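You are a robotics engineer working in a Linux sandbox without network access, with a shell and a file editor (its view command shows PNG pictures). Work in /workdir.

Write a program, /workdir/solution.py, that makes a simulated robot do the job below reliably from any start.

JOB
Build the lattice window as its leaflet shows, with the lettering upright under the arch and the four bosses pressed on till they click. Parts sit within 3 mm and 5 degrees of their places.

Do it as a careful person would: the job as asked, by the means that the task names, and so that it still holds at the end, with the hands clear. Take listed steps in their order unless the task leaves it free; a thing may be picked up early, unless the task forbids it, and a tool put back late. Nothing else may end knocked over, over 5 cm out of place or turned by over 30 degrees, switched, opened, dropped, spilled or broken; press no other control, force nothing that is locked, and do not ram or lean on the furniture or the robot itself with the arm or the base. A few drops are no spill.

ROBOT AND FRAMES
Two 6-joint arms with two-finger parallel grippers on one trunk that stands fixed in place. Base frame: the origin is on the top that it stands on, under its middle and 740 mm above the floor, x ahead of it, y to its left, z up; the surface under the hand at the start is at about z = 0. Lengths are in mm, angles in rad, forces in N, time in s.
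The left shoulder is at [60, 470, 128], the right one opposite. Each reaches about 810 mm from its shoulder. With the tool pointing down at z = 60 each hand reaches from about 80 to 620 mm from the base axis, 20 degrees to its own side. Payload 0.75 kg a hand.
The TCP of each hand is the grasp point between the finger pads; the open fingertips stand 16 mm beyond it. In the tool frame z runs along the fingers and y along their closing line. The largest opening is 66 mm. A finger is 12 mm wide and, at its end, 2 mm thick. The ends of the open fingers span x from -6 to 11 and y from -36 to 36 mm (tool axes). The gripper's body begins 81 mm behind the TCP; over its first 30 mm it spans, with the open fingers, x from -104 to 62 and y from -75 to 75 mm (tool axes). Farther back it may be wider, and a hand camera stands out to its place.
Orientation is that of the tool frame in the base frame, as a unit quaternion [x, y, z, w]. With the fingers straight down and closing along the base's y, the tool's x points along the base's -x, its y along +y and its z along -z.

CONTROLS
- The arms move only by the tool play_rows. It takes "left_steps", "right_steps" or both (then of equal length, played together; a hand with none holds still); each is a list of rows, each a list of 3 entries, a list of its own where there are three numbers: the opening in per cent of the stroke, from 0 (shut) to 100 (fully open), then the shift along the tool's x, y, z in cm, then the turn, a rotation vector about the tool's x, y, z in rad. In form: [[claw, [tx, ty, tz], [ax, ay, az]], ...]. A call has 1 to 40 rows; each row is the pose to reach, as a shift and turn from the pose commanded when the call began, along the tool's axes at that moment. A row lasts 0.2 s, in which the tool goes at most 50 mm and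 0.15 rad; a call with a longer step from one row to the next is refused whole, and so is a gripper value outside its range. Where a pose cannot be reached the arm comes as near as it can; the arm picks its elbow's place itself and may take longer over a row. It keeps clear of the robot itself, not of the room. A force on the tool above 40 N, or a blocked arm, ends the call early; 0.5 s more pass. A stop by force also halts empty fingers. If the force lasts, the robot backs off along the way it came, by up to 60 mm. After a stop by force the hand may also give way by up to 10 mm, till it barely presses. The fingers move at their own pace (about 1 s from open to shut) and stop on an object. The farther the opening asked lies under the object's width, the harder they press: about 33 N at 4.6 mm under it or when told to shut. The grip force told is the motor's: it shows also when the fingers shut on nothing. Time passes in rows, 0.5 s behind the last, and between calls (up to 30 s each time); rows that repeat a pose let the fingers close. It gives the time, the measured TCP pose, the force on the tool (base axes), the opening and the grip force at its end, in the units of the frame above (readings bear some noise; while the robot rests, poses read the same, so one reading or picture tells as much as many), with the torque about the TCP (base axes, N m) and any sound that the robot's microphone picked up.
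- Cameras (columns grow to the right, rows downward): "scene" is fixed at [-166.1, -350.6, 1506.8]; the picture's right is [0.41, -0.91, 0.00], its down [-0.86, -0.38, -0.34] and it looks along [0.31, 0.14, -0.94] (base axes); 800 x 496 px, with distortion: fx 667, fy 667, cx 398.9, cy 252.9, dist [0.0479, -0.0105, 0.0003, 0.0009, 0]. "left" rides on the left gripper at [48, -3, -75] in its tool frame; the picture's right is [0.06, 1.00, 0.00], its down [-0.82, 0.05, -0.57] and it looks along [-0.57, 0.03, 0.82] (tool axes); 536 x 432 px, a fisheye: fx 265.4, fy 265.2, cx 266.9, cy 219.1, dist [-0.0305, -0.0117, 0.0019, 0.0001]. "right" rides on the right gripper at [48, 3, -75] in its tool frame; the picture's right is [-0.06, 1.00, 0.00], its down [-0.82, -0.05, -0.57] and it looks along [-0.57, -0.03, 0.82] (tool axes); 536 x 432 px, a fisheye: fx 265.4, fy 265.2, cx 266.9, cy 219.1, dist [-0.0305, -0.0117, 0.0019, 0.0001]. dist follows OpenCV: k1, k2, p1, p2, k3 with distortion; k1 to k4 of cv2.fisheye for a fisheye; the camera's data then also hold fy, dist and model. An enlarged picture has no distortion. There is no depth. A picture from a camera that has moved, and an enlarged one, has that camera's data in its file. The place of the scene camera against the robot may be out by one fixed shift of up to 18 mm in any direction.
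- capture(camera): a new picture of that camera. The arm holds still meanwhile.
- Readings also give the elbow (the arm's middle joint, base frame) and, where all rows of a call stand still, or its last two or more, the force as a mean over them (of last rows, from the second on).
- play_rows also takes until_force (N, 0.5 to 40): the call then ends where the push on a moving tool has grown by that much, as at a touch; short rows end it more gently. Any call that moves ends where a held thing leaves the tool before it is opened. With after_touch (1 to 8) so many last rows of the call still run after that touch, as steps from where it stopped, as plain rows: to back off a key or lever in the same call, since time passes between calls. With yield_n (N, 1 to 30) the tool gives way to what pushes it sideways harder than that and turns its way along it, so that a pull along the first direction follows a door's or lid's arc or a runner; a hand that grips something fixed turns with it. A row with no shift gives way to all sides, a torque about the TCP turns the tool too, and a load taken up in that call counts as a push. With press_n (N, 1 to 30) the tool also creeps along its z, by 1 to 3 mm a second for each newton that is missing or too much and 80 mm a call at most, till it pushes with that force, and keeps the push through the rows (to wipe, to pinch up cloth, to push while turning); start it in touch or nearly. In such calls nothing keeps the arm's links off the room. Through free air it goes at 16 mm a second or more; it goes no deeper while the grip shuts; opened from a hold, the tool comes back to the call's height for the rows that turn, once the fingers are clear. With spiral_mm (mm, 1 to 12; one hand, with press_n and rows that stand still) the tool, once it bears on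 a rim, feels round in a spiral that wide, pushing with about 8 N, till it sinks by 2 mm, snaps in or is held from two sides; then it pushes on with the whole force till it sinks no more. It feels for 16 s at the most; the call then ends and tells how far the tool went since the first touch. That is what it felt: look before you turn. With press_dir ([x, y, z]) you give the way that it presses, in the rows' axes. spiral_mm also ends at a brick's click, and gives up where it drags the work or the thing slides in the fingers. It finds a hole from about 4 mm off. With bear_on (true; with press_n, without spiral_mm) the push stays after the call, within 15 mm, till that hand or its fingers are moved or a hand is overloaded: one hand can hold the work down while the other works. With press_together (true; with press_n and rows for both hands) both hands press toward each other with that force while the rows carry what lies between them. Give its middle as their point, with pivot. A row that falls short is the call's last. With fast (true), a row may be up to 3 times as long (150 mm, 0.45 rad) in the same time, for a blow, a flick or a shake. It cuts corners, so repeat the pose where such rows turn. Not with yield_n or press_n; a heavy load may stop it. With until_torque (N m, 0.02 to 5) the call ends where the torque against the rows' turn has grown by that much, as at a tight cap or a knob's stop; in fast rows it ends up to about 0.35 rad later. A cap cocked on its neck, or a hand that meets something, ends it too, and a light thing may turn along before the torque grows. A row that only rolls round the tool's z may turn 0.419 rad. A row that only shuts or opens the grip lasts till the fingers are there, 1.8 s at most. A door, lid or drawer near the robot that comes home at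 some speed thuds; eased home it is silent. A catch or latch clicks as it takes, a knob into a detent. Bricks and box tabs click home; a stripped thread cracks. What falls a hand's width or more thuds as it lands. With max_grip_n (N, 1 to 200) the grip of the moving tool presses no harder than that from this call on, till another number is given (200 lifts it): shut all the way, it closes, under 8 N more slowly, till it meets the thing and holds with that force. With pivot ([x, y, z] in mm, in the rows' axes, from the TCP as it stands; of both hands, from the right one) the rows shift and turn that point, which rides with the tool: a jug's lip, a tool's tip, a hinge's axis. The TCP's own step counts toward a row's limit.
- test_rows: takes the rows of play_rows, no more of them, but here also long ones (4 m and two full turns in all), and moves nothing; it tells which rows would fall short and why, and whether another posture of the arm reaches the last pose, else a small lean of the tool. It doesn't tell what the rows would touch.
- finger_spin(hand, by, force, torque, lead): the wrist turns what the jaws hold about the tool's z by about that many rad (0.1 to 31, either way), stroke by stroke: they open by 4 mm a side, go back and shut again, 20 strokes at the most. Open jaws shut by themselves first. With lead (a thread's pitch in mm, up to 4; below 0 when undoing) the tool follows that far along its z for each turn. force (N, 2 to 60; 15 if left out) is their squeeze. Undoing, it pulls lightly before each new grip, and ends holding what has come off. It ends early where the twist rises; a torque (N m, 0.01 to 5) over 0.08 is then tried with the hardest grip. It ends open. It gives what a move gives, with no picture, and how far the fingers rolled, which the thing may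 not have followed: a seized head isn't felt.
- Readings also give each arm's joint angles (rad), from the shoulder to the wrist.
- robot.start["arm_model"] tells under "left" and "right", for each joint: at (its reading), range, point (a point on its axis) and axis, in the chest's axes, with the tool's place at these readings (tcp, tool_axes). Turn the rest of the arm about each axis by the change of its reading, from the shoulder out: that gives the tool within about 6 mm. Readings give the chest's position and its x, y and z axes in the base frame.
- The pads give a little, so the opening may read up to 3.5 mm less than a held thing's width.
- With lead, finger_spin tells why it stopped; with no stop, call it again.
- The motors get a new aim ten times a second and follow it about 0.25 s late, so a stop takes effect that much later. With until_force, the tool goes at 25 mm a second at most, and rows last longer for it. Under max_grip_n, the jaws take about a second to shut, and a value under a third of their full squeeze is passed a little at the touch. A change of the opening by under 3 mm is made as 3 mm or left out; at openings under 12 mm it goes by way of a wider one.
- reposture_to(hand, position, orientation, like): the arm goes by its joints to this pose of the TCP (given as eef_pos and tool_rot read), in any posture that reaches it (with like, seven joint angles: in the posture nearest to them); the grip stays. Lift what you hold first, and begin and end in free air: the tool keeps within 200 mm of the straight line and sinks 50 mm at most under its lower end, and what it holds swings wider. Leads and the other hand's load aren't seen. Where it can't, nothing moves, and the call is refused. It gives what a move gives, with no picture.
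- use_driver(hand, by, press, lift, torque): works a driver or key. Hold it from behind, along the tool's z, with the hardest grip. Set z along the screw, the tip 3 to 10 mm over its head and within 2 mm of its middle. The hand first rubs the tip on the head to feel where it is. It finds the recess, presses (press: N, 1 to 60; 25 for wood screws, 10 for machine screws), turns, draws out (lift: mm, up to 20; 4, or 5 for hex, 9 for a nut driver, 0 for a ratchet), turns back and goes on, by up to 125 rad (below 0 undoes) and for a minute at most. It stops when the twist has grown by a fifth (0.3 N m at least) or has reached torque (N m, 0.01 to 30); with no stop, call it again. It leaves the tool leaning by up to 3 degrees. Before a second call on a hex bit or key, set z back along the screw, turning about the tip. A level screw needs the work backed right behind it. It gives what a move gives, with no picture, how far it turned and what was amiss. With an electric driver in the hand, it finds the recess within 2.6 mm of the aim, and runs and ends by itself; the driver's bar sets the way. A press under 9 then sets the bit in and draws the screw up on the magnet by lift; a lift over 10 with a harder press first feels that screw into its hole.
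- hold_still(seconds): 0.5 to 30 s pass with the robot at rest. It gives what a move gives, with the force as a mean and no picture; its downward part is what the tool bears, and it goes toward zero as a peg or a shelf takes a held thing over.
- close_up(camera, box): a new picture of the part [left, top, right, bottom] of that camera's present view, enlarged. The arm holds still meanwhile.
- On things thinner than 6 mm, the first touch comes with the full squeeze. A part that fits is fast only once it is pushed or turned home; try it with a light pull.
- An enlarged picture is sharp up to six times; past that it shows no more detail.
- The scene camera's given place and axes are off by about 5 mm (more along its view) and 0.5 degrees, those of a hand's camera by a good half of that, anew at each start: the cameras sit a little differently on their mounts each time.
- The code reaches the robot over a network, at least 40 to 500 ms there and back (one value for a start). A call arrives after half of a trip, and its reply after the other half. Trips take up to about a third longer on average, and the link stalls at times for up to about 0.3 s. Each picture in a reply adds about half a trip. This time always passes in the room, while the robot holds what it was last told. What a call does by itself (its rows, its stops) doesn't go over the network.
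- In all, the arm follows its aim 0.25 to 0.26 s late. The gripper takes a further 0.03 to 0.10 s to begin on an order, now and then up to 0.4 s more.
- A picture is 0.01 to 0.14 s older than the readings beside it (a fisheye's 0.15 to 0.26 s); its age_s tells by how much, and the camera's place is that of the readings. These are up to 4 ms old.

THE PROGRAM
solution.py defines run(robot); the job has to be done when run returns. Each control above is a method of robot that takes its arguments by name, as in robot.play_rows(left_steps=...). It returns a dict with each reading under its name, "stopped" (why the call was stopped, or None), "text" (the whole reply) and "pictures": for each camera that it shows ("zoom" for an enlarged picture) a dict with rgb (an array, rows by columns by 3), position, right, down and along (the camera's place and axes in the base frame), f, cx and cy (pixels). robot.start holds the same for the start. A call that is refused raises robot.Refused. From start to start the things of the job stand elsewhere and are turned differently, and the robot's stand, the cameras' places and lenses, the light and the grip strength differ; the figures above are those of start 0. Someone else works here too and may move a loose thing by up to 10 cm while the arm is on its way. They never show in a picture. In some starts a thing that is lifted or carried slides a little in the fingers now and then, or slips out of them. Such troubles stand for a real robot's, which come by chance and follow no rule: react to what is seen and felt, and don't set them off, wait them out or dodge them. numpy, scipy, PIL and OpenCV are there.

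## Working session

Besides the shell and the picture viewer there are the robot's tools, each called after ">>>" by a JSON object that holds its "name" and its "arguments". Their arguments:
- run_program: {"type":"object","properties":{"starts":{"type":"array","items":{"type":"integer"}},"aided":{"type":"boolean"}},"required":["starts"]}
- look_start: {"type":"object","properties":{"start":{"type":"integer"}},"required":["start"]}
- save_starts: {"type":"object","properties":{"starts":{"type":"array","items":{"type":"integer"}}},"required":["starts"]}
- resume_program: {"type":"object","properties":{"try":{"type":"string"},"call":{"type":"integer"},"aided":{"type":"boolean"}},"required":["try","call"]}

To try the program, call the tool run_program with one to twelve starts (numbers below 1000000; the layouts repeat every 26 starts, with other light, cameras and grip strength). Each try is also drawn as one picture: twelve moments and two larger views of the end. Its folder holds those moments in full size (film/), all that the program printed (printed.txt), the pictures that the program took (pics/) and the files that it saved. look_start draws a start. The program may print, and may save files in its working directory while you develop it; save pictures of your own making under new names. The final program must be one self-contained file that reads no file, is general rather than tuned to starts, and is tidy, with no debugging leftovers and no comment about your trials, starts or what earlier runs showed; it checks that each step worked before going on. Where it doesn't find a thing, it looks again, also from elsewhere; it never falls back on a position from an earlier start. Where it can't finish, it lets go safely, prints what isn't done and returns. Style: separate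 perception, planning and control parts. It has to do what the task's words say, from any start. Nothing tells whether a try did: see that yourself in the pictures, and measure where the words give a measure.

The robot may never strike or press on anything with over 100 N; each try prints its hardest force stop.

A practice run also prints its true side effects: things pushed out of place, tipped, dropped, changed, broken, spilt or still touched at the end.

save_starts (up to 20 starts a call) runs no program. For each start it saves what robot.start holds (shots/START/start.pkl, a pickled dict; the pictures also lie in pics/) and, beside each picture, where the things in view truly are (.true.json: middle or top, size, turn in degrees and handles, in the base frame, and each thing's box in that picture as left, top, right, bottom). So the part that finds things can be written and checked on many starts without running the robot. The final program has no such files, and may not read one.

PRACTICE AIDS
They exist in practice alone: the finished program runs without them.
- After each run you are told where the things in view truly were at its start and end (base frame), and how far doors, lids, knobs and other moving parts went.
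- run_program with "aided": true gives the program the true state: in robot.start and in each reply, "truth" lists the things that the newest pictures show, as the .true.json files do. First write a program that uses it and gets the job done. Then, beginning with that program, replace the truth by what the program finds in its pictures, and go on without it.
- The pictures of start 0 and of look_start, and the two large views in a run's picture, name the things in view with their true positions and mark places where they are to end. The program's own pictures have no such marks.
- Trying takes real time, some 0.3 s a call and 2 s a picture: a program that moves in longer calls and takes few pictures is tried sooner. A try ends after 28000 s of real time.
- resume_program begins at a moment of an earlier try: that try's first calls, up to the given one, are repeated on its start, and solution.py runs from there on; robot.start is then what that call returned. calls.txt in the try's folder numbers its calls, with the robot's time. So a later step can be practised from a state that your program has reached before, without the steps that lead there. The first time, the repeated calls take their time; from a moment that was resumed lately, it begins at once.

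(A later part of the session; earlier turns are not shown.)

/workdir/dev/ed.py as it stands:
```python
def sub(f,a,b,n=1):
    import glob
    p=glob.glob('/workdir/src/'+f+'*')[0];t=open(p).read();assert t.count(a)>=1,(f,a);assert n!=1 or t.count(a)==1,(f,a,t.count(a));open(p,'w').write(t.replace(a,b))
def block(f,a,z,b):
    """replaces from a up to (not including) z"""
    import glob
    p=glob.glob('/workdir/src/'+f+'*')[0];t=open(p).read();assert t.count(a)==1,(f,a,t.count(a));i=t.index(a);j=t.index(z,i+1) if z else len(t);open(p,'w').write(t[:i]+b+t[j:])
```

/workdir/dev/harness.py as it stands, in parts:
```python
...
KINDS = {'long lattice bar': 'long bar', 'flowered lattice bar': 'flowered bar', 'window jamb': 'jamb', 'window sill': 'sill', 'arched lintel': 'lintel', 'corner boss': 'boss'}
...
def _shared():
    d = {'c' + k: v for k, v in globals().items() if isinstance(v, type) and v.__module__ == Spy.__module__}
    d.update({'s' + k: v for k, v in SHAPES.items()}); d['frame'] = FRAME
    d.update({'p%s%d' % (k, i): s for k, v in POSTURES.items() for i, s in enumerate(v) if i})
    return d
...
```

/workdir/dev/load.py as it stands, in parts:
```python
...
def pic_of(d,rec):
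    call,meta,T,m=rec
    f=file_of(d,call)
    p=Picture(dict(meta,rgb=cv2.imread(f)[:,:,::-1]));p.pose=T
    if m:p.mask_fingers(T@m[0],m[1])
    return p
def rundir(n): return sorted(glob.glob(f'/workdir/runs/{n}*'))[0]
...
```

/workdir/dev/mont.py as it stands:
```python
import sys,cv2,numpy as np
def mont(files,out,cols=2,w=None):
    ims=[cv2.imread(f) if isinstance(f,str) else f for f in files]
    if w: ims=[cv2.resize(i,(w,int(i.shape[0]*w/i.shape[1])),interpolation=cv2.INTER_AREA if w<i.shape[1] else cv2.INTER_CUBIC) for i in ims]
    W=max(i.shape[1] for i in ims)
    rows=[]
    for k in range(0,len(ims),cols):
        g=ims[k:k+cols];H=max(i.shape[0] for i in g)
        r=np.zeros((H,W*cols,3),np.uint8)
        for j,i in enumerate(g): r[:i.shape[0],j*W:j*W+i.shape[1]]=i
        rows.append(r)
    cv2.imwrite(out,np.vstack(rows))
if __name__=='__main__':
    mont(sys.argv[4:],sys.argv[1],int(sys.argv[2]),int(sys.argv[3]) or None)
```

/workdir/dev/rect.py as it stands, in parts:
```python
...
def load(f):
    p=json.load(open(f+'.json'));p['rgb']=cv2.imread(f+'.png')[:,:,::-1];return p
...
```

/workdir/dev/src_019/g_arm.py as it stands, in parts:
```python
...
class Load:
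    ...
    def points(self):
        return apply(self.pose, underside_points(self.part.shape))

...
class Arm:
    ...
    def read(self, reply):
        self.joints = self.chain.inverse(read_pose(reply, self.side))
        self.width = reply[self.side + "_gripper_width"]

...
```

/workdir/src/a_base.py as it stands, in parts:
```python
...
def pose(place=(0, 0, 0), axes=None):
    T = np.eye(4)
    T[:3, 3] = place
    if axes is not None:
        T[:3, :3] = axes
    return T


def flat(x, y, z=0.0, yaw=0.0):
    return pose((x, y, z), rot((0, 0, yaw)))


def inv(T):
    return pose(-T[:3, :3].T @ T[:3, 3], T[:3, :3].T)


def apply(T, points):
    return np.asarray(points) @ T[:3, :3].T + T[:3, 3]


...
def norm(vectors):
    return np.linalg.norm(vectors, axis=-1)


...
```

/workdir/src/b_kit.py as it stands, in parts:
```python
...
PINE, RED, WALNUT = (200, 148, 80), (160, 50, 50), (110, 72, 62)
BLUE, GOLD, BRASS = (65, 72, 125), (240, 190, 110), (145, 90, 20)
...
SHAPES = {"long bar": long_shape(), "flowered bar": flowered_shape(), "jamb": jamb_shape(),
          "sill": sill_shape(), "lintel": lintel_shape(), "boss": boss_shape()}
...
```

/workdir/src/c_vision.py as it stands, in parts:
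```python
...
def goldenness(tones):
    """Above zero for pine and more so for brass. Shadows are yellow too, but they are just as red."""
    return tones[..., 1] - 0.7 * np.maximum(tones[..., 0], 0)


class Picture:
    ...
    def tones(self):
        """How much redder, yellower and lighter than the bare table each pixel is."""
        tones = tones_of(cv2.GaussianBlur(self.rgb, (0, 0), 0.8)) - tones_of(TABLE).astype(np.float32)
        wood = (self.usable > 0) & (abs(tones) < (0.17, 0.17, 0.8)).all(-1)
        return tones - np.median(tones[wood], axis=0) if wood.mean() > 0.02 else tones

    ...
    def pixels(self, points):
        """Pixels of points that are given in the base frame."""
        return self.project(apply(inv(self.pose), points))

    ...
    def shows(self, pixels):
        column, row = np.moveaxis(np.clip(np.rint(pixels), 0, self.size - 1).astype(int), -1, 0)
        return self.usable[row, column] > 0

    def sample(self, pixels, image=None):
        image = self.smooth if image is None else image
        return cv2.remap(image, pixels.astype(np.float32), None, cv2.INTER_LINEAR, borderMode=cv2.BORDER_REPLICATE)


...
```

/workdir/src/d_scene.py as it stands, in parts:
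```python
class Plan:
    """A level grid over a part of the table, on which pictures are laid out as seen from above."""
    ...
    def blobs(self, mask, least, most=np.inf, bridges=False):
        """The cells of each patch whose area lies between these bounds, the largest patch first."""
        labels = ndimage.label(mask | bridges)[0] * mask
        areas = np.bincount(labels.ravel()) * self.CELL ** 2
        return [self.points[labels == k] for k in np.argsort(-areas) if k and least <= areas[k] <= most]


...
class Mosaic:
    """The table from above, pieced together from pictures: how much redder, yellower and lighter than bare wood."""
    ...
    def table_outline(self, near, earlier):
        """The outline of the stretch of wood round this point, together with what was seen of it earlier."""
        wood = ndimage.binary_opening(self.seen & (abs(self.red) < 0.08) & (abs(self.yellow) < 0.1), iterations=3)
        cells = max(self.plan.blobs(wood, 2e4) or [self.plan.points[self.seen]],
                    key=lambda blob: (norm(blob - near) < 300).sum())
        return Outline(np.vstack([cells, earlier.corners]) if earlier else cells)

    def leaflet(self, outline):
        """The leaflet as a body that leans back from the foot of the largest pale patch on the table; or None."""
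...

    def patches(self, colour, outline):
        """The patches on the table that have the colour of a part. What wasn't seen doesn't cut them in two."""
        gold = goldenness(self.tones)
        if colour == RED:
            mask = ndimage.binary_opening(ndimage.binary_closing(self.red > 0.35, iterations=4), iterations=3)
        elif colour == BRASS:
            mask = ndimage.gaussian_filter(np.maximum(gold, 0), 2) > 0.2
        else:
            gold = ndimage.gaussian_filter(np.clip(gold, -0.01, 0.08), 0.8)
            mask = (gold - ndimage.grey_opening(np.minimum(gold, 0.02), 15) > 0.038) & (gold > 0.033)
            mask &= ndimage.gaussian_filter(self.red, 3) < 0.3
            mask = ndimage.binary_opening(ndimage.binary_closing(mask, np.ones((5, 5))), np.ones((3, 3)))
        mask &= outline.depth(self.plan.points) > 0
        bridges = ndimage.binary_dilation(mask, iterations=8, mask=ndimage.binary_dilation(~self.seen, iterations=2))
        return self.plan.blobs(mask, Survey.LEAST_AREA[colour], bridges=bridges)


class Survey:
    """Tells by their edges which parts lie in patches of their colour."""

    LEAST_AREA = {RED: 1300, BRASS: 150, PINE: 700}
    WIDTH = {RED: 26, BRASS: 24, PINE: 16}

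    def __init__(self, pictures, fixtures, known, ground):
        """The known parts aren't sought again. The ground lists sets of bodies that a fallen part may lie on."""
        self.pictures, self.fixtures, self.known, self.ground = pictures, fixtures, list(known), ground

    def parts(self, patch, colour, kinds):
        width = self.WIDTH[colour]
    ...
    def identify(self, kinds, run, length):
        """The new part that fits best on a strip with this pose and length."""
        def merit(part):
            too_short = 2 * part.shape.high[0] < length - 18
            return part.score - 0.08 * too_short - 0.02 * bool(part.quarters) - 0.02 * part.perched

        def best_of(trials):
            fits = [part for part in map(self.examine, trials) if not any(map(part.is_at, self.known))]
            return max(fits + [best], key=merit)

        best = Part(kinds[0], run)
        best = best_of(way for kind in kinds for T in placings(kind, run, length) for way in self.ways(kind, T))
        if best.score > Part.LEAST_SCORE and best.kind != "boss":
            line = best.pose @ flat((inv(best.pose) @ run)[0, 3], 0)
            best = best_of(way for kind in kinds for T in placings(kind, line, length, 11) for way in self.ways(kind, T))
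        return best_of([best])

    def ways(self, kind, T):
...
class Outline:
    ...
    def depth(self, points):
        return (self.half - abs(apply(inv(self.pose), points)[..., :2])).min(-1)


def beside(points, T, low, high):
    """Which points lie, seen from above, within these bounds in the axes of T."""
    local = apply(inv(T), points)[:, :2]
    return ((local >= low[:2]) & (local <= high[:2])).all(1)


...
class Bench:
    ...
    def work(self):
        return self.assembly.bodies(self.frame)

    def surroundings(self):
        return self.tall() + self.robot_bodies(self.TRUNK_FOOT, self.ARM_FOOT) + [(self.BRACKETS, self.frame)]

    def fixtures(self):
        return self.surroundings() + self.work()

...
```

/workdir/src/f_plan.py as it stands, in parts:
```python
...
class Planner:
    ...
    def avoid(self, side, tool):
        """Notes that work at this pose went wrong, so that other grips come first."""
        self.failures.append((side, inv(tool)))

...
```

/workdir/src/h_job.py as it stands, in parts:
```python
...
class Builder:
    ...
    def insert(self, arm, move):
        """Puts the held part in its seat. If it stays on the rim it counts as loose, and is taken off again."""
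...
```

```bash
cd /workdir && cat dev/harness.py dev/drop.py dev/sv.py dev/nt.sh build.py dev/ed.py; ps aux | grep python | head
```

```text
# ---- development harness ----
import pickle, os, time, io, glob, traceback
np.set_printoptions(precision=1, suppress=True, linewidth=200)
CALLS, LAST, LOG, FITS, TRUTH = [0], [None], [], [], []
OUT = open('notes.txt', 'w') if 'runs' in os.getcwd() else io.StringIO()
def tw(T): return twist_of(T) * [1, 1, 1, 1e3, 1e3, 1e3]
def note(*a):
    print(CALLS[0], *[f'{x:.2f}' if isinstance(x, (float, np.floating)) else ' '.join(str(x).split()) if isinstance(x, np.ndarray) else x for x in a], file=OUT, flush=True)
class Spy:
    def __init__(s, r): s.r = r; s.start = r.start; s.Refused = r.Refused
    def __getattr__(s, n):
        def call(**k):
            CALLS[0] += 1
            rep = getattr(s.r, n)(**k)
            if n in ('capture', 'close_up'):
                os.makedirs('own', exist_ok=True); TRUTH.append((CALLS[0], rep.get('truth')))
                cv2.imwrite('own/%d.png' % CALLS[0], rep['pictures'][k['camera'] if n == 'capture' else 'zoom']['rgb'][:, :, ::-1], [cv2.IMWRITE_PNG_COMPRESSION, 1])
            else:
                LAST[0] = rep
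                odd = [l for l in rep['text'].split('\n') if l and not l.startswith(('time', 'left_', 'right_', 'chest', 'left joints allow', 'right joints allow', 'stops so far'))]
                if odd and n != 'test_rows': note('   TEXT', ' | '.join(odd)[:600])
            return rep
        return call
_send = Arm.send
def send(s, c, **k):
    try: return _send(s, c, **k)
    finally: LOG.append(dict(call=CALLS[0], side=s.side, cmd=s.chain.inverse(s.command), q=s.joints, aim=s.aim, sense=s.sense.copy(), n=len(c), width=s.width, tool=s.tool, force=LAST[0][s.side + '_contact_force'], t=LAST[0]['time']))
Arm.send = send
_init = Picture.__init__
def init(s, d):
    _init(s, d); s.call = CALLS[0]; s.meta = {k: v for k, v in d.items() if k != 'rgb'}; s.masked = None
Picture.__init__ = init
_mask = Picture.mask_fingers
def mask(s, tool, w): _mask(s, tool, w); s.masked = (inv(s.pose) @ tool, w)
Picture.mask_fingers = mask
def names(bodies):
    bodies = [c for sh, T in bodies for c in sh.bodies(T)]
    N = {id(v): k for k, v in SHAPES.items()}; N[id(FRAME)] = 'frame'
    return [(N[id(sh)], T) for sh, T in bodies if id(sh) in N]
_fit = fit_pose
def fit_pose(pictures, shape, guess, spread, others=(), reaches=(10, 5, 4)):
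    f = _fit(pictures, shape, guess, spread, others, reaches)
    FITS.append(dict(pics=[(p.call, p.meta, p.pose, p.masked) for p in pictures], shape=names(shape.bodies(np.eye(4))), guess=guess, spread=spread, others=names(others), reaches=reaches, pose=f.pose, score=f.score))
    return f
KINDS = {'long lattice bar': 'long bar', 'flowered lattice bar': 'flowered bar', 'window jamb': 'jamb', 'window sill': 'sill', 'arched lintel': 'lintel', 'corner boss': 'boss'}
def true_pose(t):
    T = flat(*t['centre'][:2], 0, np.radians(t['yaw']))
    return T @ pose((0, -12, 0)) if 'lintel' in t['name'] else T
def aid(b):
    for t in b.robot.start['truth']:
        if t['name'] == 'window frame': b.bench.frame = true_pose(t)
        elif t['name'] in KINDS: b.bench.loose.append(Part(KINDS[t['name']], true_pose(t)))
def _shared():
    d = {'c' + k: v for k, v in globals().items() if isinstance(v, type) and v.__module__ == Spy.__module__}
    d.update({'s' + k: v for k, v in SHAPES.items()}); d['frame'] = FRAME
    d.update({'p%s%d' % (k, i): s for k, v in POSTURES.items() for i, s in enumerate(v) if i})
    return d
def checkpoint(b):
    ids = {id(v): k for k, v in _shared().items()}; ids[id(b.robot)] = 'robot'
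    class P(pickle.Pickler):
        def persistent_id(s, o): return ids.get(id(o))
    os.makedirs('/workdir/dev/ck', exist_ok=True)
    with open('/workdir/dev/ck/%s.pkl' % key_of(LAST[0]), 'wb') as f: P(f).dump((b, CALLS[0]))
    note('CHECKPOINT t', LAST[0]['time'], 'cpu', time.process_time())
_take = Bench.take_stock
def take(s, pictures, after_mishap):
    if 'runs' in os.getcwd():
        ids = {id(v): k for k, v in _shared().items()}
        class P(pickle.Pickler):
            def persistent_id(s, o): return ids.get(id(o))
        calls = [p.call for p in pictures]
        truth = {(t['name'], tuple(t['centre'])): t for c, ts in TRUTH if c in calls for t in ts or () if t['name'] in KINDS}
        with open('own/stock%d.pkl' % CALLS[0], 'wb') as f: P(f).dump((s, [(p.call, p.meta, p.pose, p.masked) for p in pictures], after_mishap, list(truth.values())))
        if after_mishap:
            have = [p.pose for p in s.loose] + [T for _, T in s.work()[1:]]
            for t in truth.values():
                if min(norm(T[:3, 3] + 8 * UP - t['centre']) for T in have or [np.eye(4)]) > (29 if 'lintel' in t['name'] else 18): note('  TRUE', t['name'], t['centre'], t['yaw'], 'tilt', t.get('tilt'))
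    found = _take(s, pictures, after_mishap)
    if after_mishap: note('  FOUND', [(p.kind, p.quarters, round(float(p.score), 2), p.pose[:3, 3].round().tolist(), round(np.degrees(yaw_of(p.pose)))) for p in found])
    return found
Bench.take_stock = take
def key_of(rep): return '_'.join('%.0f' % v for s in SIDES for v in rep[s + '_eef_pos'])
_checkpoint = checkpoint
def checkpoint(b):
    b.robot.hold_still(seconds=0.5); _checkpoint(b)
_run = run
def run(robot):
    spy = Spy(robot); LAST[0] = robot.start
    try:
        if robot.start['time'] > 0:
            d = _shared(); d['robot'] = spy
            class U(pickle.Unpickler):
                def persistent_load(s, k): return d[k]
            num = lambda k: np.array(k.split('_'), float)
            near = [f for f in glob.glob('/workdir/dev/ck/*.pkl') if abs(num(os.path.basename(f)[:-4]) - num(key_of(robot.start))).max() < 1.5]
            b, CALLS[0] = U(open(max(near, key=os.path.getmtime), 'rb')).load()
            resumed(b)
        else:
            _run(spy)
    except Exception:
        note(traceback.format_exc()); print('CRASH', traceback.format_exc()[-100:])
    finally:
        pickle.dump((LOG, FITS), open('log.pkl', 'wb'))
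def resumed(b):
    try: b.build()
    finally: b.stand_back()


# ---- deliberate drops, to test the recovery (development only) ----
DROP = dict(rng=None, load=None, left=-1, chance=0.55, last=None)
_send2 = Arm.send
def send2(s, c):
    if DROP['rng'] is None: DROP['rng'] = np.random.default_rng(int(abs(s.joints[0]) * 1e6) + SEED)
    rng = DROP['rng']
    if s.load and s.load is not DROP['load']:
        p = s.load.part
        DROP['load'] = s.load
        ok = not (p.quarters or p.perched) and rng.random() < CHANCE[p.kind] * (0.5 if DROP['last'] else 1)
        DROP['left'] = rng.choice([0, 1, 2, 3], p=[.1, .25, .55, .1]) if ok else -1
        if not (p.quarters or p.perched): DROP['last'] = ok
    if s.load:
        DROP['left'] -= 1
        if DROP['left'] == -1:
            k = int(rng.integers(min(3, len(c)), len(c) + 1))
            rows = s.rows(c[:k])
            for r in rows[s.side + '_steps'][-3:]: r[0] = float(min(100, 100 * (s.width + 8) / OPEN))
            s.robot.play_rows(**rows); s.command = c[k - 1]; s.aim = s.chain.inverse(s.command) - s.present_lead()
            note('DROP', s.load.part.kind, k, len(c))
            for _ in range(2): _send2(s, [s.command] * 4)
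            note('STILL HELD')
            return _send2(s, c[k - 1:])
    return _send2(s, c)
Arm.send = send2
SEED = 0
CHANCE = {'long bar': .5, 'flowered bar': .6, 'jamb': .6, 'sill': .7, 'lintel': .7, 'boss': .8}
"""sv.py RUN calls... : replays take_stock"""
exec(open("/workdir/dev/load.py").read())
d=rundir(sys.argv[1]);OUT=sys.stdout;ims=[]
sh=_shared()
class U(pickle.Unpickler):
    def persistent_load(s,k): return sh[k]
calls=[a for a in sys.argv[2:] if a.isdigit()] or sorted([f.split('stock')[-1][:-4] for f in glob.glob(d+'/own/stock*')],key=int)
quiet='q' in sys.argv
if quiet: OUT=io.StringIO()
_p=Mosaic.patches
def patches(s,c,o):
    r=_p(s,c,o)
    im=np.clip(np.dstack([128-300*s.yellow,128+60*s.light,128+200*s.red]),0,255).astype(np.uint8)*s.seen[...,None]
    m=np.zeros(s.seen.shape,bool)
    for b in r:
        ij=np.rint((b[:,:2]-s.plan.points[0,0,:2])/2).astype(int);m[ij[:,0],ij[:,1]]=1
        if not quiet: print('   patch',b.mean(0)[:2],len(b)*4,'red %.2f yel %.2f'%(np.median(s.red[ij[:,0],ij[:,1]]),np.median(s.yellow[ij[:,0],ij[:,1]])))
    im[ndimage.binary_dilation(m)&~m]=(0,255,0);ims.append(im[::-1,::-1].copy());return r
Mosaic.patches=patches
for c in calls:
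    B,recs,am,truth=U(open(f'{d}/own/stock{c}.pkl','rb')).load();CALLS[0]=c
    pics=[pic_of(d,r) for r in recs];t=time.time()
    have=[p.pose for p in B.loose]+[T for _,T in B.work()[1:]]
    found=_take(B,pics,am)
    print(c,'%.0fs'%(time.time()-t),[(p.kind,p.quarters,round(float(p.score),2),p.pose[:3,3].round().astype(int).tolist(),round(np.degrees(yaw_of(p.pose)))) for p in found] if am else (len(found),min([p.score for p in found] or [0])),
      'TRUE',[(t['centre'],t['yaw'],t['tilt']) for t in truth if am and min(norm(T[:3,3]+8*UP-t['centre']) for T in have)>(29 if 'lintel' in t['name'] else 18)])
    if not quiet:
        for p in pics[-2:]: ims.append(draw(p,[(f.shape,f.pose) for f in found],2))
if not quiet: mont(ims,'/workdir/dev/a.jpg',3,600)
#!/bin/bash
# nt.sh RUN [from] [to] : the main events
grep -v "appr\|press \| frame\|hover\|peck\|CHECKP\| held\| part \|at grip\|width\|  down\|SEATED 0\|touch\|heard\|  blob\|lettering\|${TR:-xxxx}" /workdir/runs/$1/notes.txt | awk -v a=${2:-0} -v b=${3:-99999} '$1>=a && $1<=b' | sed 's/lattice //; s/flowered bar/fl/g; s/long bar/lo/g; s/ seat / s/' | cut -c1-130
"""python3 build.py [final | extra dev files]: joins src/*.py into solution.py."""
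import sys,glob
text=''.join(open(f).read() for f in sorted(glob.glob('/workdir/src/*.py')))
if sys.argv[1:]==['final']: text=''.join(l for l in text.splitlines(True) if not l.rstrip().endswith('#D'))
else: text+=''.join(open(f).read() for f in ['/workdir/dev/harness.py']+sys.argv[1:])
compile(text,'solution.py','exec');open('/workdir/solution.py','w').write(text);print(len(text.splitlines()),'lines')
import dis,builtins,types
ns={'__name__':'__main__'};code=compile(text,'solution.py','exec');exec(code,ns)
def walk(c):
    for i in dis.get_instructions(c):
        if i.opname=='LOAD_GLOBAL' and i.argval not in ns and not hasattr(builtins,i.argval): print('UNDEFINED',i.argval,c.co_name)
    for k in c.co_consts:
        if isinstance(k,types.CodeType): walk(k)
walk(code)
def sub(f,a,b,n=1):
    import glob
    p=glob.glob('/workdir/src/'+f+'*')[0];t=open(p).read();assert t.count(a)>=1,(f,a);assert n!=1 or t.count(a)==1,(f,a,t.count(a));open(p,'w').write(t.replace(a,b))
def block(f,a,z,b):
    """replaces from a up to (not including) z"""
    import glob
    p=glob.glob('/workdir/src/'+f+'*')[0];t=open(p).read();assert t.count(a)==1,(f,a,t.count(a));i=t.index(a);j=t.index(z,i+1) if z else len(t);open(p,'w').write(t[:i]+b+t[j:])
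agent     5799  0.0  0.0   7696  3248 ?        S    11:26   0:00 timeout 560 python3 sv.py 021_start8 q
agent     5922  0.0  0.0   4320  2676 ?        S    11:33   0:00 grep python
```

```bash
cd /workdir/dev && pkill -f sv.py; cat load.py; timeout 500 python3 -u sv.py 021_start33 198 290
```

```text
import sys,glob,pickle,time,json,os
sys.path.insert(0,'/workdir/dev')
from mont import mont
for f in sorted(glob.glob('/workdir/src/*.py'))+['/workdir/dev/harness.py']: exec(compile(open(f).read(),f,'exec'))
np.set_printoptions(precision=2,suppress=True,linewidth=220)
def draw(pic,items,scale=2,others=()):
    im=cv2.resize(np.clip(pic.rgb*(0.6+0.4*pic.usable[...,None]),0,255).astype(np.uint8)[:,:,::-1],None,fx=scale,fy=scale,interpolation=cv2.INTER_CUBIC)
    for i,(sh,T) in enumerate(items):
        p=EdgeProbe(pic,sh,T,list(others)+[b for j,b in enumerate(items) if j!=i],4)
        if not p.count:continue
        m,t=p.match(np.zeros(p.count),1.)
        for o,tt,w in zip(p.origin,t,p.weight):
            c=(0,255,0) if tt>.45 else (255,0,255)
            if w<.2:c=(255,255,0)
            x,y=np.rint((o+.5)*scale-.5).astype(int);im[y:y+2,x:x+2]=c
    return im
def truth_of(s):
    th={}
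    for f in glob.glob(f'/workdir/shots/{s}/pics/*.true.json'):
        for t in json.load(open(f))['things']: th[(t['name'],tuple(t['centre']))]=t
    return list(th.values())
class Fake:
    Refused=KeyError
    def __init__(s,n): s.start=pickle.load(open(f'/workdir/shots/{n}/start.pkl','rb'));s.start['truth']=truth_of(n)
def shp(n): return FRAME if n=='frame' else SHAPES[n]
def pic_of(d,rec):
    call,meta,T,m=rec
    f=file_of(d,call)
    p=Picture(dict(meta,rgb=cv2.imread(f)[:,:,::-1]));p.pose=T
    if m:p.mask_fingers(T@m[0],m[1])
    return p
def rundir(n): return sorted(glob.glob(f'/workdir/runs/{n}*'))[0]
def file_of(d,call): return f'{d}/own/{call}.png'
if os.path.exists('/workdir/dev/a.jpg'): os.remove('/workdir/dev/a.jpg')
   patch [ 550.98 -439.12] 4104 red 0.10 yel 0.19
   patch [ 369.35 -174.2 ] 2860 red 0.06 yel 0.16
   patch [ 222.45 -485.61] 1508 red 0.10 yel 0.17
198 0s [] TRUE [([233.0, -209.0, 8.0], 3.0, 0)]
   patch [ 346.08 -188.24] 5836 red 0.12 yel 0.18
   patch [ 551.21 -441.55] 4256 red 0.11 yel 0.20
290   blob flowered bar 0 0.00 [ 366.59 -189.25 0. ] 156.74
290   blob flowered bar 0 0.00 [ 540.09 -442.83 0. ] 157.54
290 1s [] TRUE [([279.0, -505.0, 8.0], -29.0, 0)]
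```

View /workdir/dev/a.jpg

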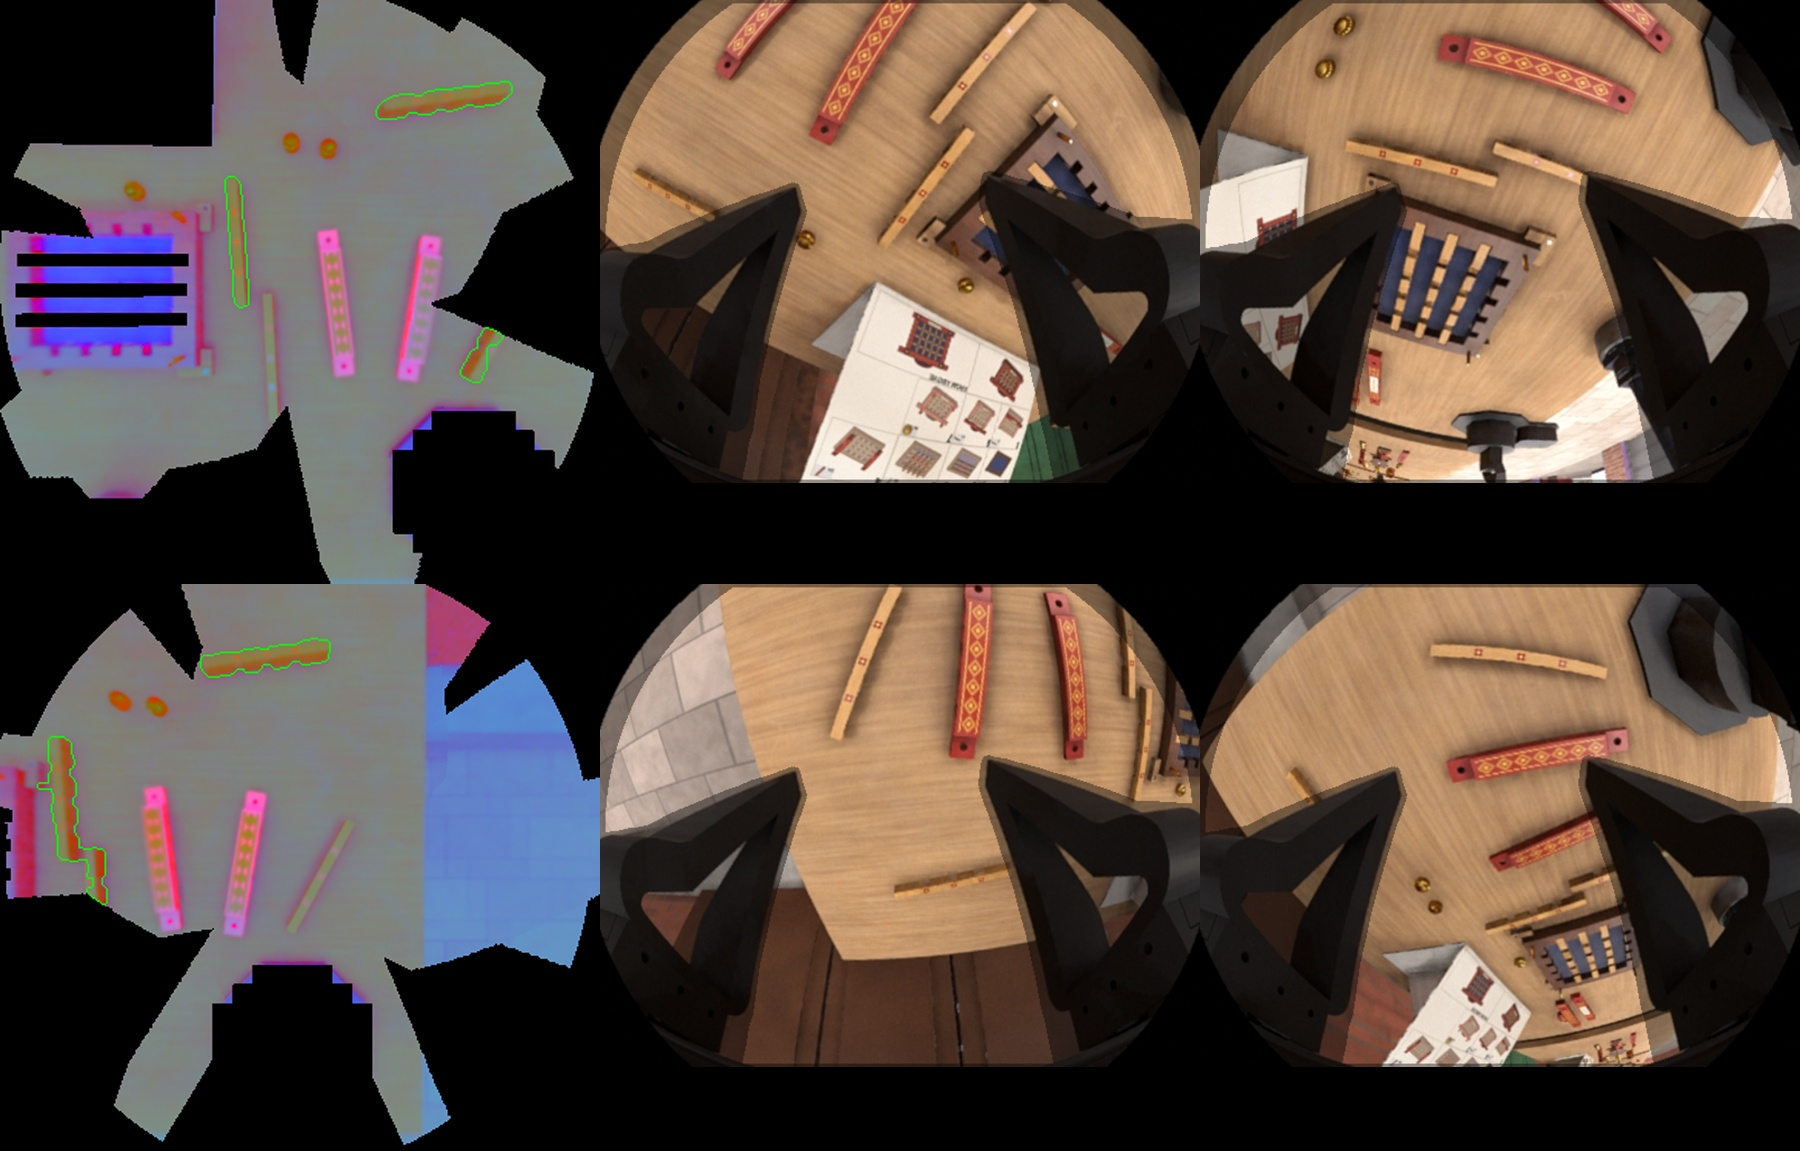

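```bash
cd /workdir/dev && cat > t7.py <<'E'
exec(open("/workdir/dev/load.py").read())
sh=_shared()
class U(pickle.Unpickler):
    def persistent_load(s,k): return sh[k]
d=rundir('021_start33')
for c,(x,y,yaw) in ((198,(233,-209,3)),(290,(279,-505,-29))):
    B,recs,am,truth=U(open(f'{d}/own/stock{c}.pkl','rb')).load()
    pics=[pic_of(d,r) for r in recs]
    T=flat(x,y,14,np.radians(yaw))
    P=apply(T,np.array([[(a,b,0) for a in range(-70,71,4)] for b in range(-24,25,3)]))
    for p in pics:
        px=p.pixels(P);t=p.sample(px,p.tones);ok=p.shows(px).all(0)
        if ok.sum()<5: continue
        t=np.median(t[:,ok],1)
        print(c,apply(inv(T),p.pose[:3,3]).round(),ok.sum());print((t.T*100).round().astype(int));print((goldenness(t)*100).round().astype(int))
E
python3 t7.py
```

```text
198 [ 50. -12. 278.] 18
[[  2   2   3   6   2   2   3   2   6   3   2   2   1   0   0   1   0]
 [ -1  -1   0   7   6   9   9   6   7  -1  -1  -1  -1   0  -1   0   0]
 [-19 -30 -47 -55   6  15  13   8 -44 -39 -27 -17 -13 -10  -8  -7   0]]
[-2 -3 -3  3  5  7  7  5  3 -3 -3 -2 -2 -1 -1 -1 -1]
198 [ 45. -65. 278.] 36
[[  2   3   4  11   2   2   2   1   4   2   0   0   0  -1  -1  -1  -1]
 [ -2  -1   0  14   6   6   5   4   5  -1  -1  -1  -1  -1  -1  -1  -1]
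 [-21 -34 -52 -65   5  20  20  18 -21 -21 -12  -6  -1   1   3   2   5]]
[-3 -3 -3  6  5  4  4  4  2 -2 -1 -1 -1 -1 -1 -1 -1]
198 [ 93. -85. 276.] 24
[[  2   3   5  13   3   1   1   0   4   3   2   1   1   0   1   1   0]
 [ -1  -1   1  14   6   4   4   3   5   0   0   0   0   0   0   0   0]
 [-27 -39 -56 -61   0  20  19  17 -15 -24 -18 -12  -8  -5  -3  -1   3]]
[-3 -3 -2  5  4  4  4  3  2 -2 -2 -1 -1  0  0  0  0]
290 [-12.  62. 277.] 36
[[  3   4   1   1   1   1  10   7   4   3   2   0  -1  -1  -1  -1  -1]
 [ -1   3   3   6   5   5  19   8   0   0  -1  -1  -1  -2  -2  -2  -2]
 [-25 -29   8  18  17  14 -40 -61 -50 -35 -21  -8  -2   0   1   1   1]]
[-3  0  3  5  4  4 12  2 -2 -3 -2 -1 -1 -2 -2 -2 -2]
290 [-30.  16. 278.] 36
[[  2   4   2   2   2   2   6   5   3   3   1  -1  -1  -1  -1  -1  -1]
 [ -2   1   5   7   8   6  11   2   0   0  -1  -1  -2  -2  -2  -2  -2]
 [-28 -38  -4  15  15  14 -30 -56 -46 -32 -16  -7  -3   0   1   2   1]]
[-3 -2  4  6  6  5  7 -1 -2 -2 -2 -1 -2 -2 -2 -2 -2]
290 [ 13. -15. 278.] 36
[[  2   4   2   2   2   2   5   4   3   1  -1  -1  -1  -1  -2  -1  -1]
 [ -2   2   5   8   9   8   9   0  -1  -2  -2  -2  -2  -2  -3  -2  -2]
 [-31 -44  -3  15  14  13 -28 -48 -35 -20  -8  -2   1   2   3   3   2]]
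[-4 -1  4  7  7  6  6 -2 -3 -2 -2 -2 -2 -2 -3 -2 -2]
```

```bash
cd /workdir/dev && cat > t7.py <<'E'
# caches pine mosaics of all stocks
exec(open("/workdir/dev/load.py").read())
sh=_shared()
class U(pickle.Unpickler):
    def persistent_load(s,k): return sh[k]
out=[]
for f in sorted(glob.glob('/workdir/runs/021*/own/stock*.pkl')):
    d=os.path.dirname(os.path.dirname(f))
    B,recs,am,truth=U(open(f,'rb')).load()
    if am and len(recs)>3 and len(recs)<10: continue
    pics=[pic_of(d,r) for r in recs]
    if B.outline is None:
        m=Mosaic(pics,B.fixtures());B.outline=m.table_outline(B.frame[:3,3],None);B.leaflet=m.leaflet(B.outline)
    seated=[(s,T) for s,T in B.work() if s in (SHAPES['long bar'],SHAPES['flowered bar'])]
    m=Mosaic(pics,B.surroundings()+(seated if am else B.work()))
    out.append((f,m.plan.points[0,0],m.seen,m.tones.astype(np.float16),B.outline.depth(m.plan.points)>0,truth,am,B.frame))
pickle.dump(out,open('mos.pkl','wb'));print(len(out))
E
time python3 t7.py; ls -la mos.pkl
```

```text
87
-rw-r--r-- 1 agent agent 168668637 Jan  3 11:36 mos.pkl
real	2m20.091s
user	2m19.573s
sys	0m2.329s
```

```bash
cd /workdir/dev && cat > t8.py <<'E'
exec(open("/workdir/dev/load.py").read())
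D=pickle.load(open('mos.pkl','rb'))
def old(m):
    gold = ndimage.gaussian_filter(np.clip(goldenness(m.tones), -0.01, 0.08), 0.8)
    mask = (gold - ndimage.grey_opening(np.minimum(gold, 0.02), 15) > 0.038) & (gold > 0.033)
    mask &= ndimage.gaussian_filter(m.red, 3) < 0.3
    return ndimage.binary_opening(ndimage.binary_closing(mask, np.ones((5, 5))), np.ones((3, 3))),0
def new(k,t1,t2,br):
  def f(m):
    gold = ndimage.gaussian_filter(np.clip(goldenness(m.tones)+k*np.clip(m.light,0,0.2), -0.01, 0.09), 0.8)
    mask = (gold - ndimage.grey_opening(np.minimum(gold, 0.025), 15) > t1) & (gold > t2)
    mask &= ndimage.gaussian_filter(m.red, 3) < 0.3
    return ndimage.binary_opening(mask, np.ones((3, 3))),br
  return f
for name,fn in [('old',old),('a',new(.15,.038,.033,5)),('b',new(.1,.035,.03,5)),('c',new(.15,.045,.04,5)),('d',new(0,.03,.025,5))]:
    low=[];false=[];n=0
    for f,o,seen,tones,inside,truth,am,frame in D:
        m=Mosaic.__new__(Mosaic);m.plan=Plan(o[:2],o[:2]+np.array(seen.shape)*2-1,14);m.seen=seen;m.tones=tones.astype(np.float32);m.red,m.yellow,m.light=np.moveaxis(m.tones,-1,0)
        mask,br=fn(m);mask&=inside
        bridges = ndimage.binary_dilation(mask, iterations=8, mask=ndimage.binary_dilation(~m.seen, iterations=2))
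        if br: bridges|=ndimage.binary_dilation(mask,iterations=br)
        P=m.plan.blobs(mask,600,bridges=bridges)
        allp=np.vstack(P+[np.zeros((0,3))])
        for t in truth:
            T=flat(*t['centre'][:2],0,np.radians(t['yaw']));h=SHAPES[KINDS[t['name']]].high
            P=[p[~beside(p,T,-h-(14,22,0),h+(14,22,0))] for p in P]
            if 'bar' not in t['name'] or (abs(t['centre'][2]-14)<1 and t['tilt']==0): continue
            ij=np.rint((apply(T,[(x,0,0) for x in np.arange(-h[0],h[0],4)])[:,:2]-o[:2])/2).astype(int)
            if (ij<0).any() or (ij>=seen.shape).any() or seen[ij[:,0],ij[:,1]].mean()<.7: continue
            q=apply(inv(T),allp[beside(allp,T,-h-8,h+8)])[:,0];n+=1
            cov=len(np.unique(q//8))*8/2/h[0]
            if cov<.65: low.append((f.split('start')[1].replace('/own/stock',':')[:-4],round(float(cov),2),t['centre'][2]))
        false+=[(f.split('start')[1].replace('/own/stock',':')[:-4],len(p)*4,apply(inv(frame),p.mean(0))[:2].round().astype(int).tolist()) for p in P if len(p)*4>600]
    print(name,n,'low',len(low),low[:10],'false',len(false),false[:6])
E
time python3 t8.py
```

```text
old 225 low 17 [('3:1646', 0.0, 8.0), ('3:183', 0.51, 8.0), ('3:183', 0.0, 8.0), ('3:318', 0.0, 8.0), ('3:477', 0.54, 8.0), ('3:485', 0.54, 8.0), ('33:198', 0.0, 8.0), ('33:290', 0.0, 8.0), ('33:72', 0.54, 8.0), ('5:98', 0.0, 8.0)] false 8 [('3:2171', 616, [103, -121]), ('5:243', 844, [173, -13]), ('5:243', 736, [256, -50]), ('5:291', 752, [267, -13]), ('5:658', 748, [-54, 108]), ('8:793', 680, [-651, 402])]
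a 225 low 9 [('3:1646', 0.0, 8.0), ('3:183', 0.49, 8.0), ('3:318', 0.54, 8.0), ('5:98', 0.0, 8.0), ('8:653', 0.54, 30.0), ('8:661', 0.54, 30.0), ('8:793', 0.59, 30.0), ('8:800', 0.59, 30.0), ('8:810', 0.63, 30.0)] false 10 [('3:2171', 604, [103, -121]), ('5:243', 1312, [157, 24]), ('5:243', 696, [255, -51]), ('5:291', 732, [267, -11]), ('5:291', 668, [127, 120]), ('5:658', 640, [-54, 108])]
b 225 low 10 [('3:1646', 0.0, 8.0), ('3:183', 0.49, 8.0), ('3:318', 0.54, 8.0), ('5:98', 0.0, 8.0), ('8:356', 0.49, 8.0), ('8:653', 0.54, 30.0), ('8:661', 0.54, 30.0), ('8:793', 0.59, 30.0), ('8:800', 0.59, 30.0), ('8:810', 0.63, 30.0)] false 11 [('3:2171', 624, [103, -121]), ('5:243', 1348, [157, 25]), ('5:243', 708, [255, -52]), ('5:291', 772, [267, -12]), ('5:291', 752, [125, 120]), ('5:658', 748, [-53, 109])]
c 225 low 13 [('3:1646', 0.0, 8.0), ('3:183', 0.49, 8.0), ('3:183', 0.63, 8.0), ('3:318', 0.0, 8.0), ('3:74', 0.63, 8.0), ('5:98', 0.0, 8.0), ('8:356', 0.49, 8.0), ('8:653', 0.44, 30.0), ('8:661', 0.44, 30.0), ('8:703', 0.59, 30.0)] false 4 [('5:243', 1168, [157, 23]), ('5:243', 636, [255, -53]), ('5:291', 628, [268, -8]), ('5:98', 636, [130, 113])]
d 225 low 10 [('3:1646', 0.0, 8.0), ('3:183', 0.49, 8.0), ('3:318', 0.54, 8.0), ('5:98', 0.0, 8.0), ('8:356', 0.49, 8.0), ('8:653', 0.54, 30.0), ('8:661', 0.54, 30.0), ('8:793', 0.59, 30.0), ('8:800', 0.59, 30.0), ('8:810', 0.63, 30.0)] false 17 [('3:2171', 648, [103, -122]), ('3:412', 676, [-112, 97]), ('5:243', 1424, [157, 25]), ('5:243', 780, [255, -50]), ('5:291', 824, [267, -11]), ('5:291', 960, [123, 122])]
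real	0m13.496s
user	0m13.173s
sys	0m0.504s
```

```bash
cd /workdir/dev && cat > p1.py <<'E'
exec(open('/workdir/dev/ed.py').read())
block('d_','    def patches(self, colour, outline):','class Survey:','''    def patches(self, colour, outline):
        """The patches on the table that have the colour of a part. A flower or a hidden stretch doesn't split them."""
        gold = goldenness(self.tones)
        if colour == RED:
            mask = ndimage.binary_opening(ndimage.binary_closing(self.red > 0.35, iterations=4), iterations=3)
        elif colour == BRASS:
            mask = ndimage.gaussian_filter(np.maximum(gold, 0), 2) > 0.2
        else:
            # The sheen on top of a bar takes from its colour what it adds to its lightness.
            gold = ndimage.gaussian_filter(np.clip(gold + 0.15 * np.clip(self.light, 0, 0.2), -0.01, 0.09), 0.8)
            mask = (gold - ndimage.grey_opening(np.minimum(gold, 0.025), 15) > 0.038) & (gold > 0.033)
            mask = ndimage.binary_opening(mask & (ndimage.gaussian_filter(self.red, 3) < 0.3), np.ones((3, 3)))
        mask &= outline.depth(self.plan.points) > 0
        bridges = ndimage.binary_dilation(mask, iterations=8, mask=ndimage.binary_dilation(~self.seen, iterations=2))
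        if colour == PINE:
            bridges |= ndimage.binary_dilation(mask, iterations=5)
        return self.plan.blobs(mask, Survey.LEAST_AREA[colour], bridges=bridges)


''')
sub('d_','PINE: 700}','PINE: 600}')
sub('f_','self.failures.append((side, inv(tool)))','self.failures.append((side, tool))')
E
python3 p1.py; python3 - <<'E'
import pickle,numpy as np,cv2
D=pickle.load(open('/workdir/dev/mos.pkl','rb'))
import sys;sys.path.insert(0,'/workdir/dev')
from mont import mont
ims=[]
for f,o,seen,tones,inside,truth,am,frame in D:
    if f.endswith(('3/own/stock1646.pkl','5/own/stock98.pkl','8/own/stock653.pkl')):
        t=tones.astype(float)
        im=np.ascontiguousarray(np.clip(np.dstack([128-300*t[...,1],128+60*t[...,2],128+200*t[...,0]]),0,255).astype(np.uint8)*seen[...,None])
        for q in truth:
            if 'bar' in q['name']: cv2.circle(im,tuple(((np.array(q['centre'][:2])-o[:2])/2).astype(int)[::-1].tolist()),12,(0,255,0),1)
        ims.append(im[::-1,::-1].copy())
mont(ims,'/workdir/dev/a.jpg',3,600)
E
```

```text
(no output)
```

View /workdir/dev/a.jpg

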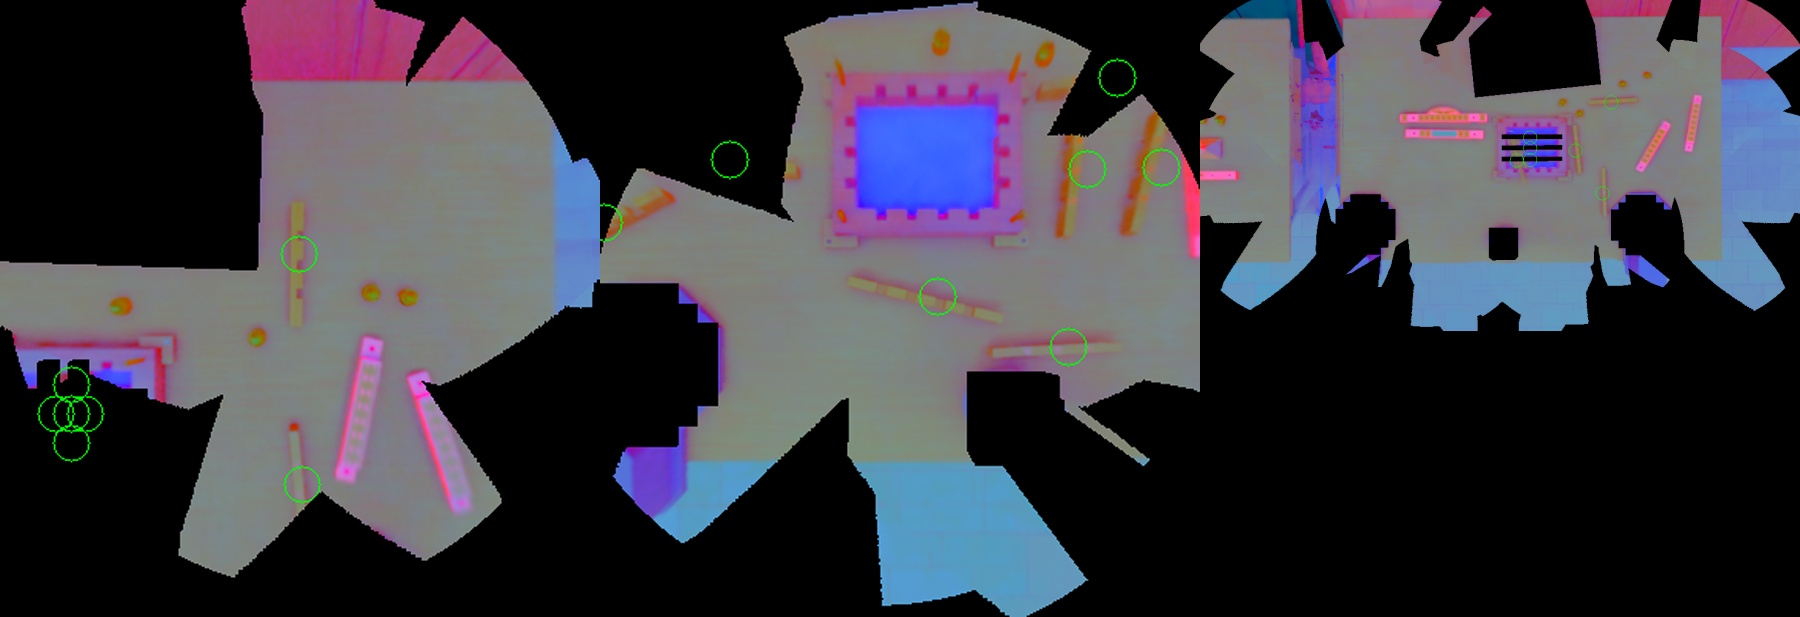

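```bash
cd /workdir/dev && cat > p1.py <<'E'
exec(open('/workdir/dev/ed.py').read())
sub('d_','''            line = best.pose @ flat((inv(best.pose) @ run)[0, 3], 0)
''','''            first = best  #D
            line = best.pose @ flat((inv(best.pose) @ run)[0, 3], 0)
''')
sub('d_','''        return best_of([best])
''','''            if 'runs' not in os.getcwd() and (norm((first.pose - best.pose)[:3, 3]) > 3 or first.quarters != best.quarters or first.kind != best.kind): print('   stage', first.kind[:4], first.quarters, round(first.score, 2), best.kind[:4], best.quarters, round(best.score, 2), round(norm((first.pose - best.pose)[:3, 3])), round(length))  #D
        return best_of([best])
''')
E
python3 p1.py; export OMP_NUM_THREADS=1 OPENBLAS_NUM_THREADS=1; (python3 -u sv.py 021_start33 q > o33.txt 2>&1; python3 -u sv.py 021_start5 q > o5.txt 2>&1) & (python3 -u sv.py 021_start8 q > o8.txt 2>&1;python3 -u sv.py 021_start3 q > o3.txt 2>&1) & 
cd /workdir; dev/nt.sh 021_start8 380 560
```

```text
381   TRUE fl [352.0, -185.0, 30.0] -1.00 tilt 1
381   FOUND [('fl', 0, 0.85, [354.0, -192.0, 23.0], -1)]
387   TRUE fl [352.0, -185.0, 30.0] -1.00 tilt 1
387   FOUND [('fl', 2, 0.65, [352.0, -193.0, 20.0], 0)]
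388 MOVE fl right 0.78 sNone from [ 352.3 -193.1] to [ 154.3 -141.6] grip 19.00 0.00
429   TRUE fl [145.0, -130.0, 6.0] 88.00 tilt 90
429   FOUND [('fl', 1, 0.72, [147.0, -138.0, 0.0], -92)]
438   TRUE fl [145.0, -130.0, 6.0] 88.00 tilt 90
438   FOUND [('fl', 1, 0.67, [147.0, -138.0, 0.0], -92)]
439 MOVE fl right 0.25 sNone from [ 147. -138.] to [ 152.4 -143. ] grip -19.00 0.00
481   TRUE fl [151.0, -135.0, 6.0] -107.00 tilt 90
481   FOUND [('fl', 1, 0.8, [153.0, -143.0, 0.0], 73)]
487   TRUE fl [151.0, -135.0, 6.0] -107.00 tilt 90
487   FOUND [('fl', 1, 0.67, [153.0, -143.0, 0.0], 73)]
488 MOVE fl right 0.15 sNone from [ 153.4 -142.8] to [ 152.4 -143. ] grip -19.00 0.00
521   TRUE fl [154.0, -137.0, 6.0] -108.00 tilt 90
521   FOUND [('fl', 1, 0.7, [156.0, -145.0, 0.0], 72)]
527   TRUE fl [154.0, -137.0, 6.0] -108.00 tilt 90
527   FOUND [('fl', 1, 0.69, [156.0, -144.0, 0.0], 72)]
528 MOVE fl right 0.15 sNone from [ 155.7 -144.3] to [ 152.4 -143. ] grip -19.00 0.00
560   TRUE fl [143.0, -132.0, 8.0] -108.00 tilt 0
560   FOUND [('fl', 0, 0.78, [145.0, -141.0, 0.0], 72)]
```

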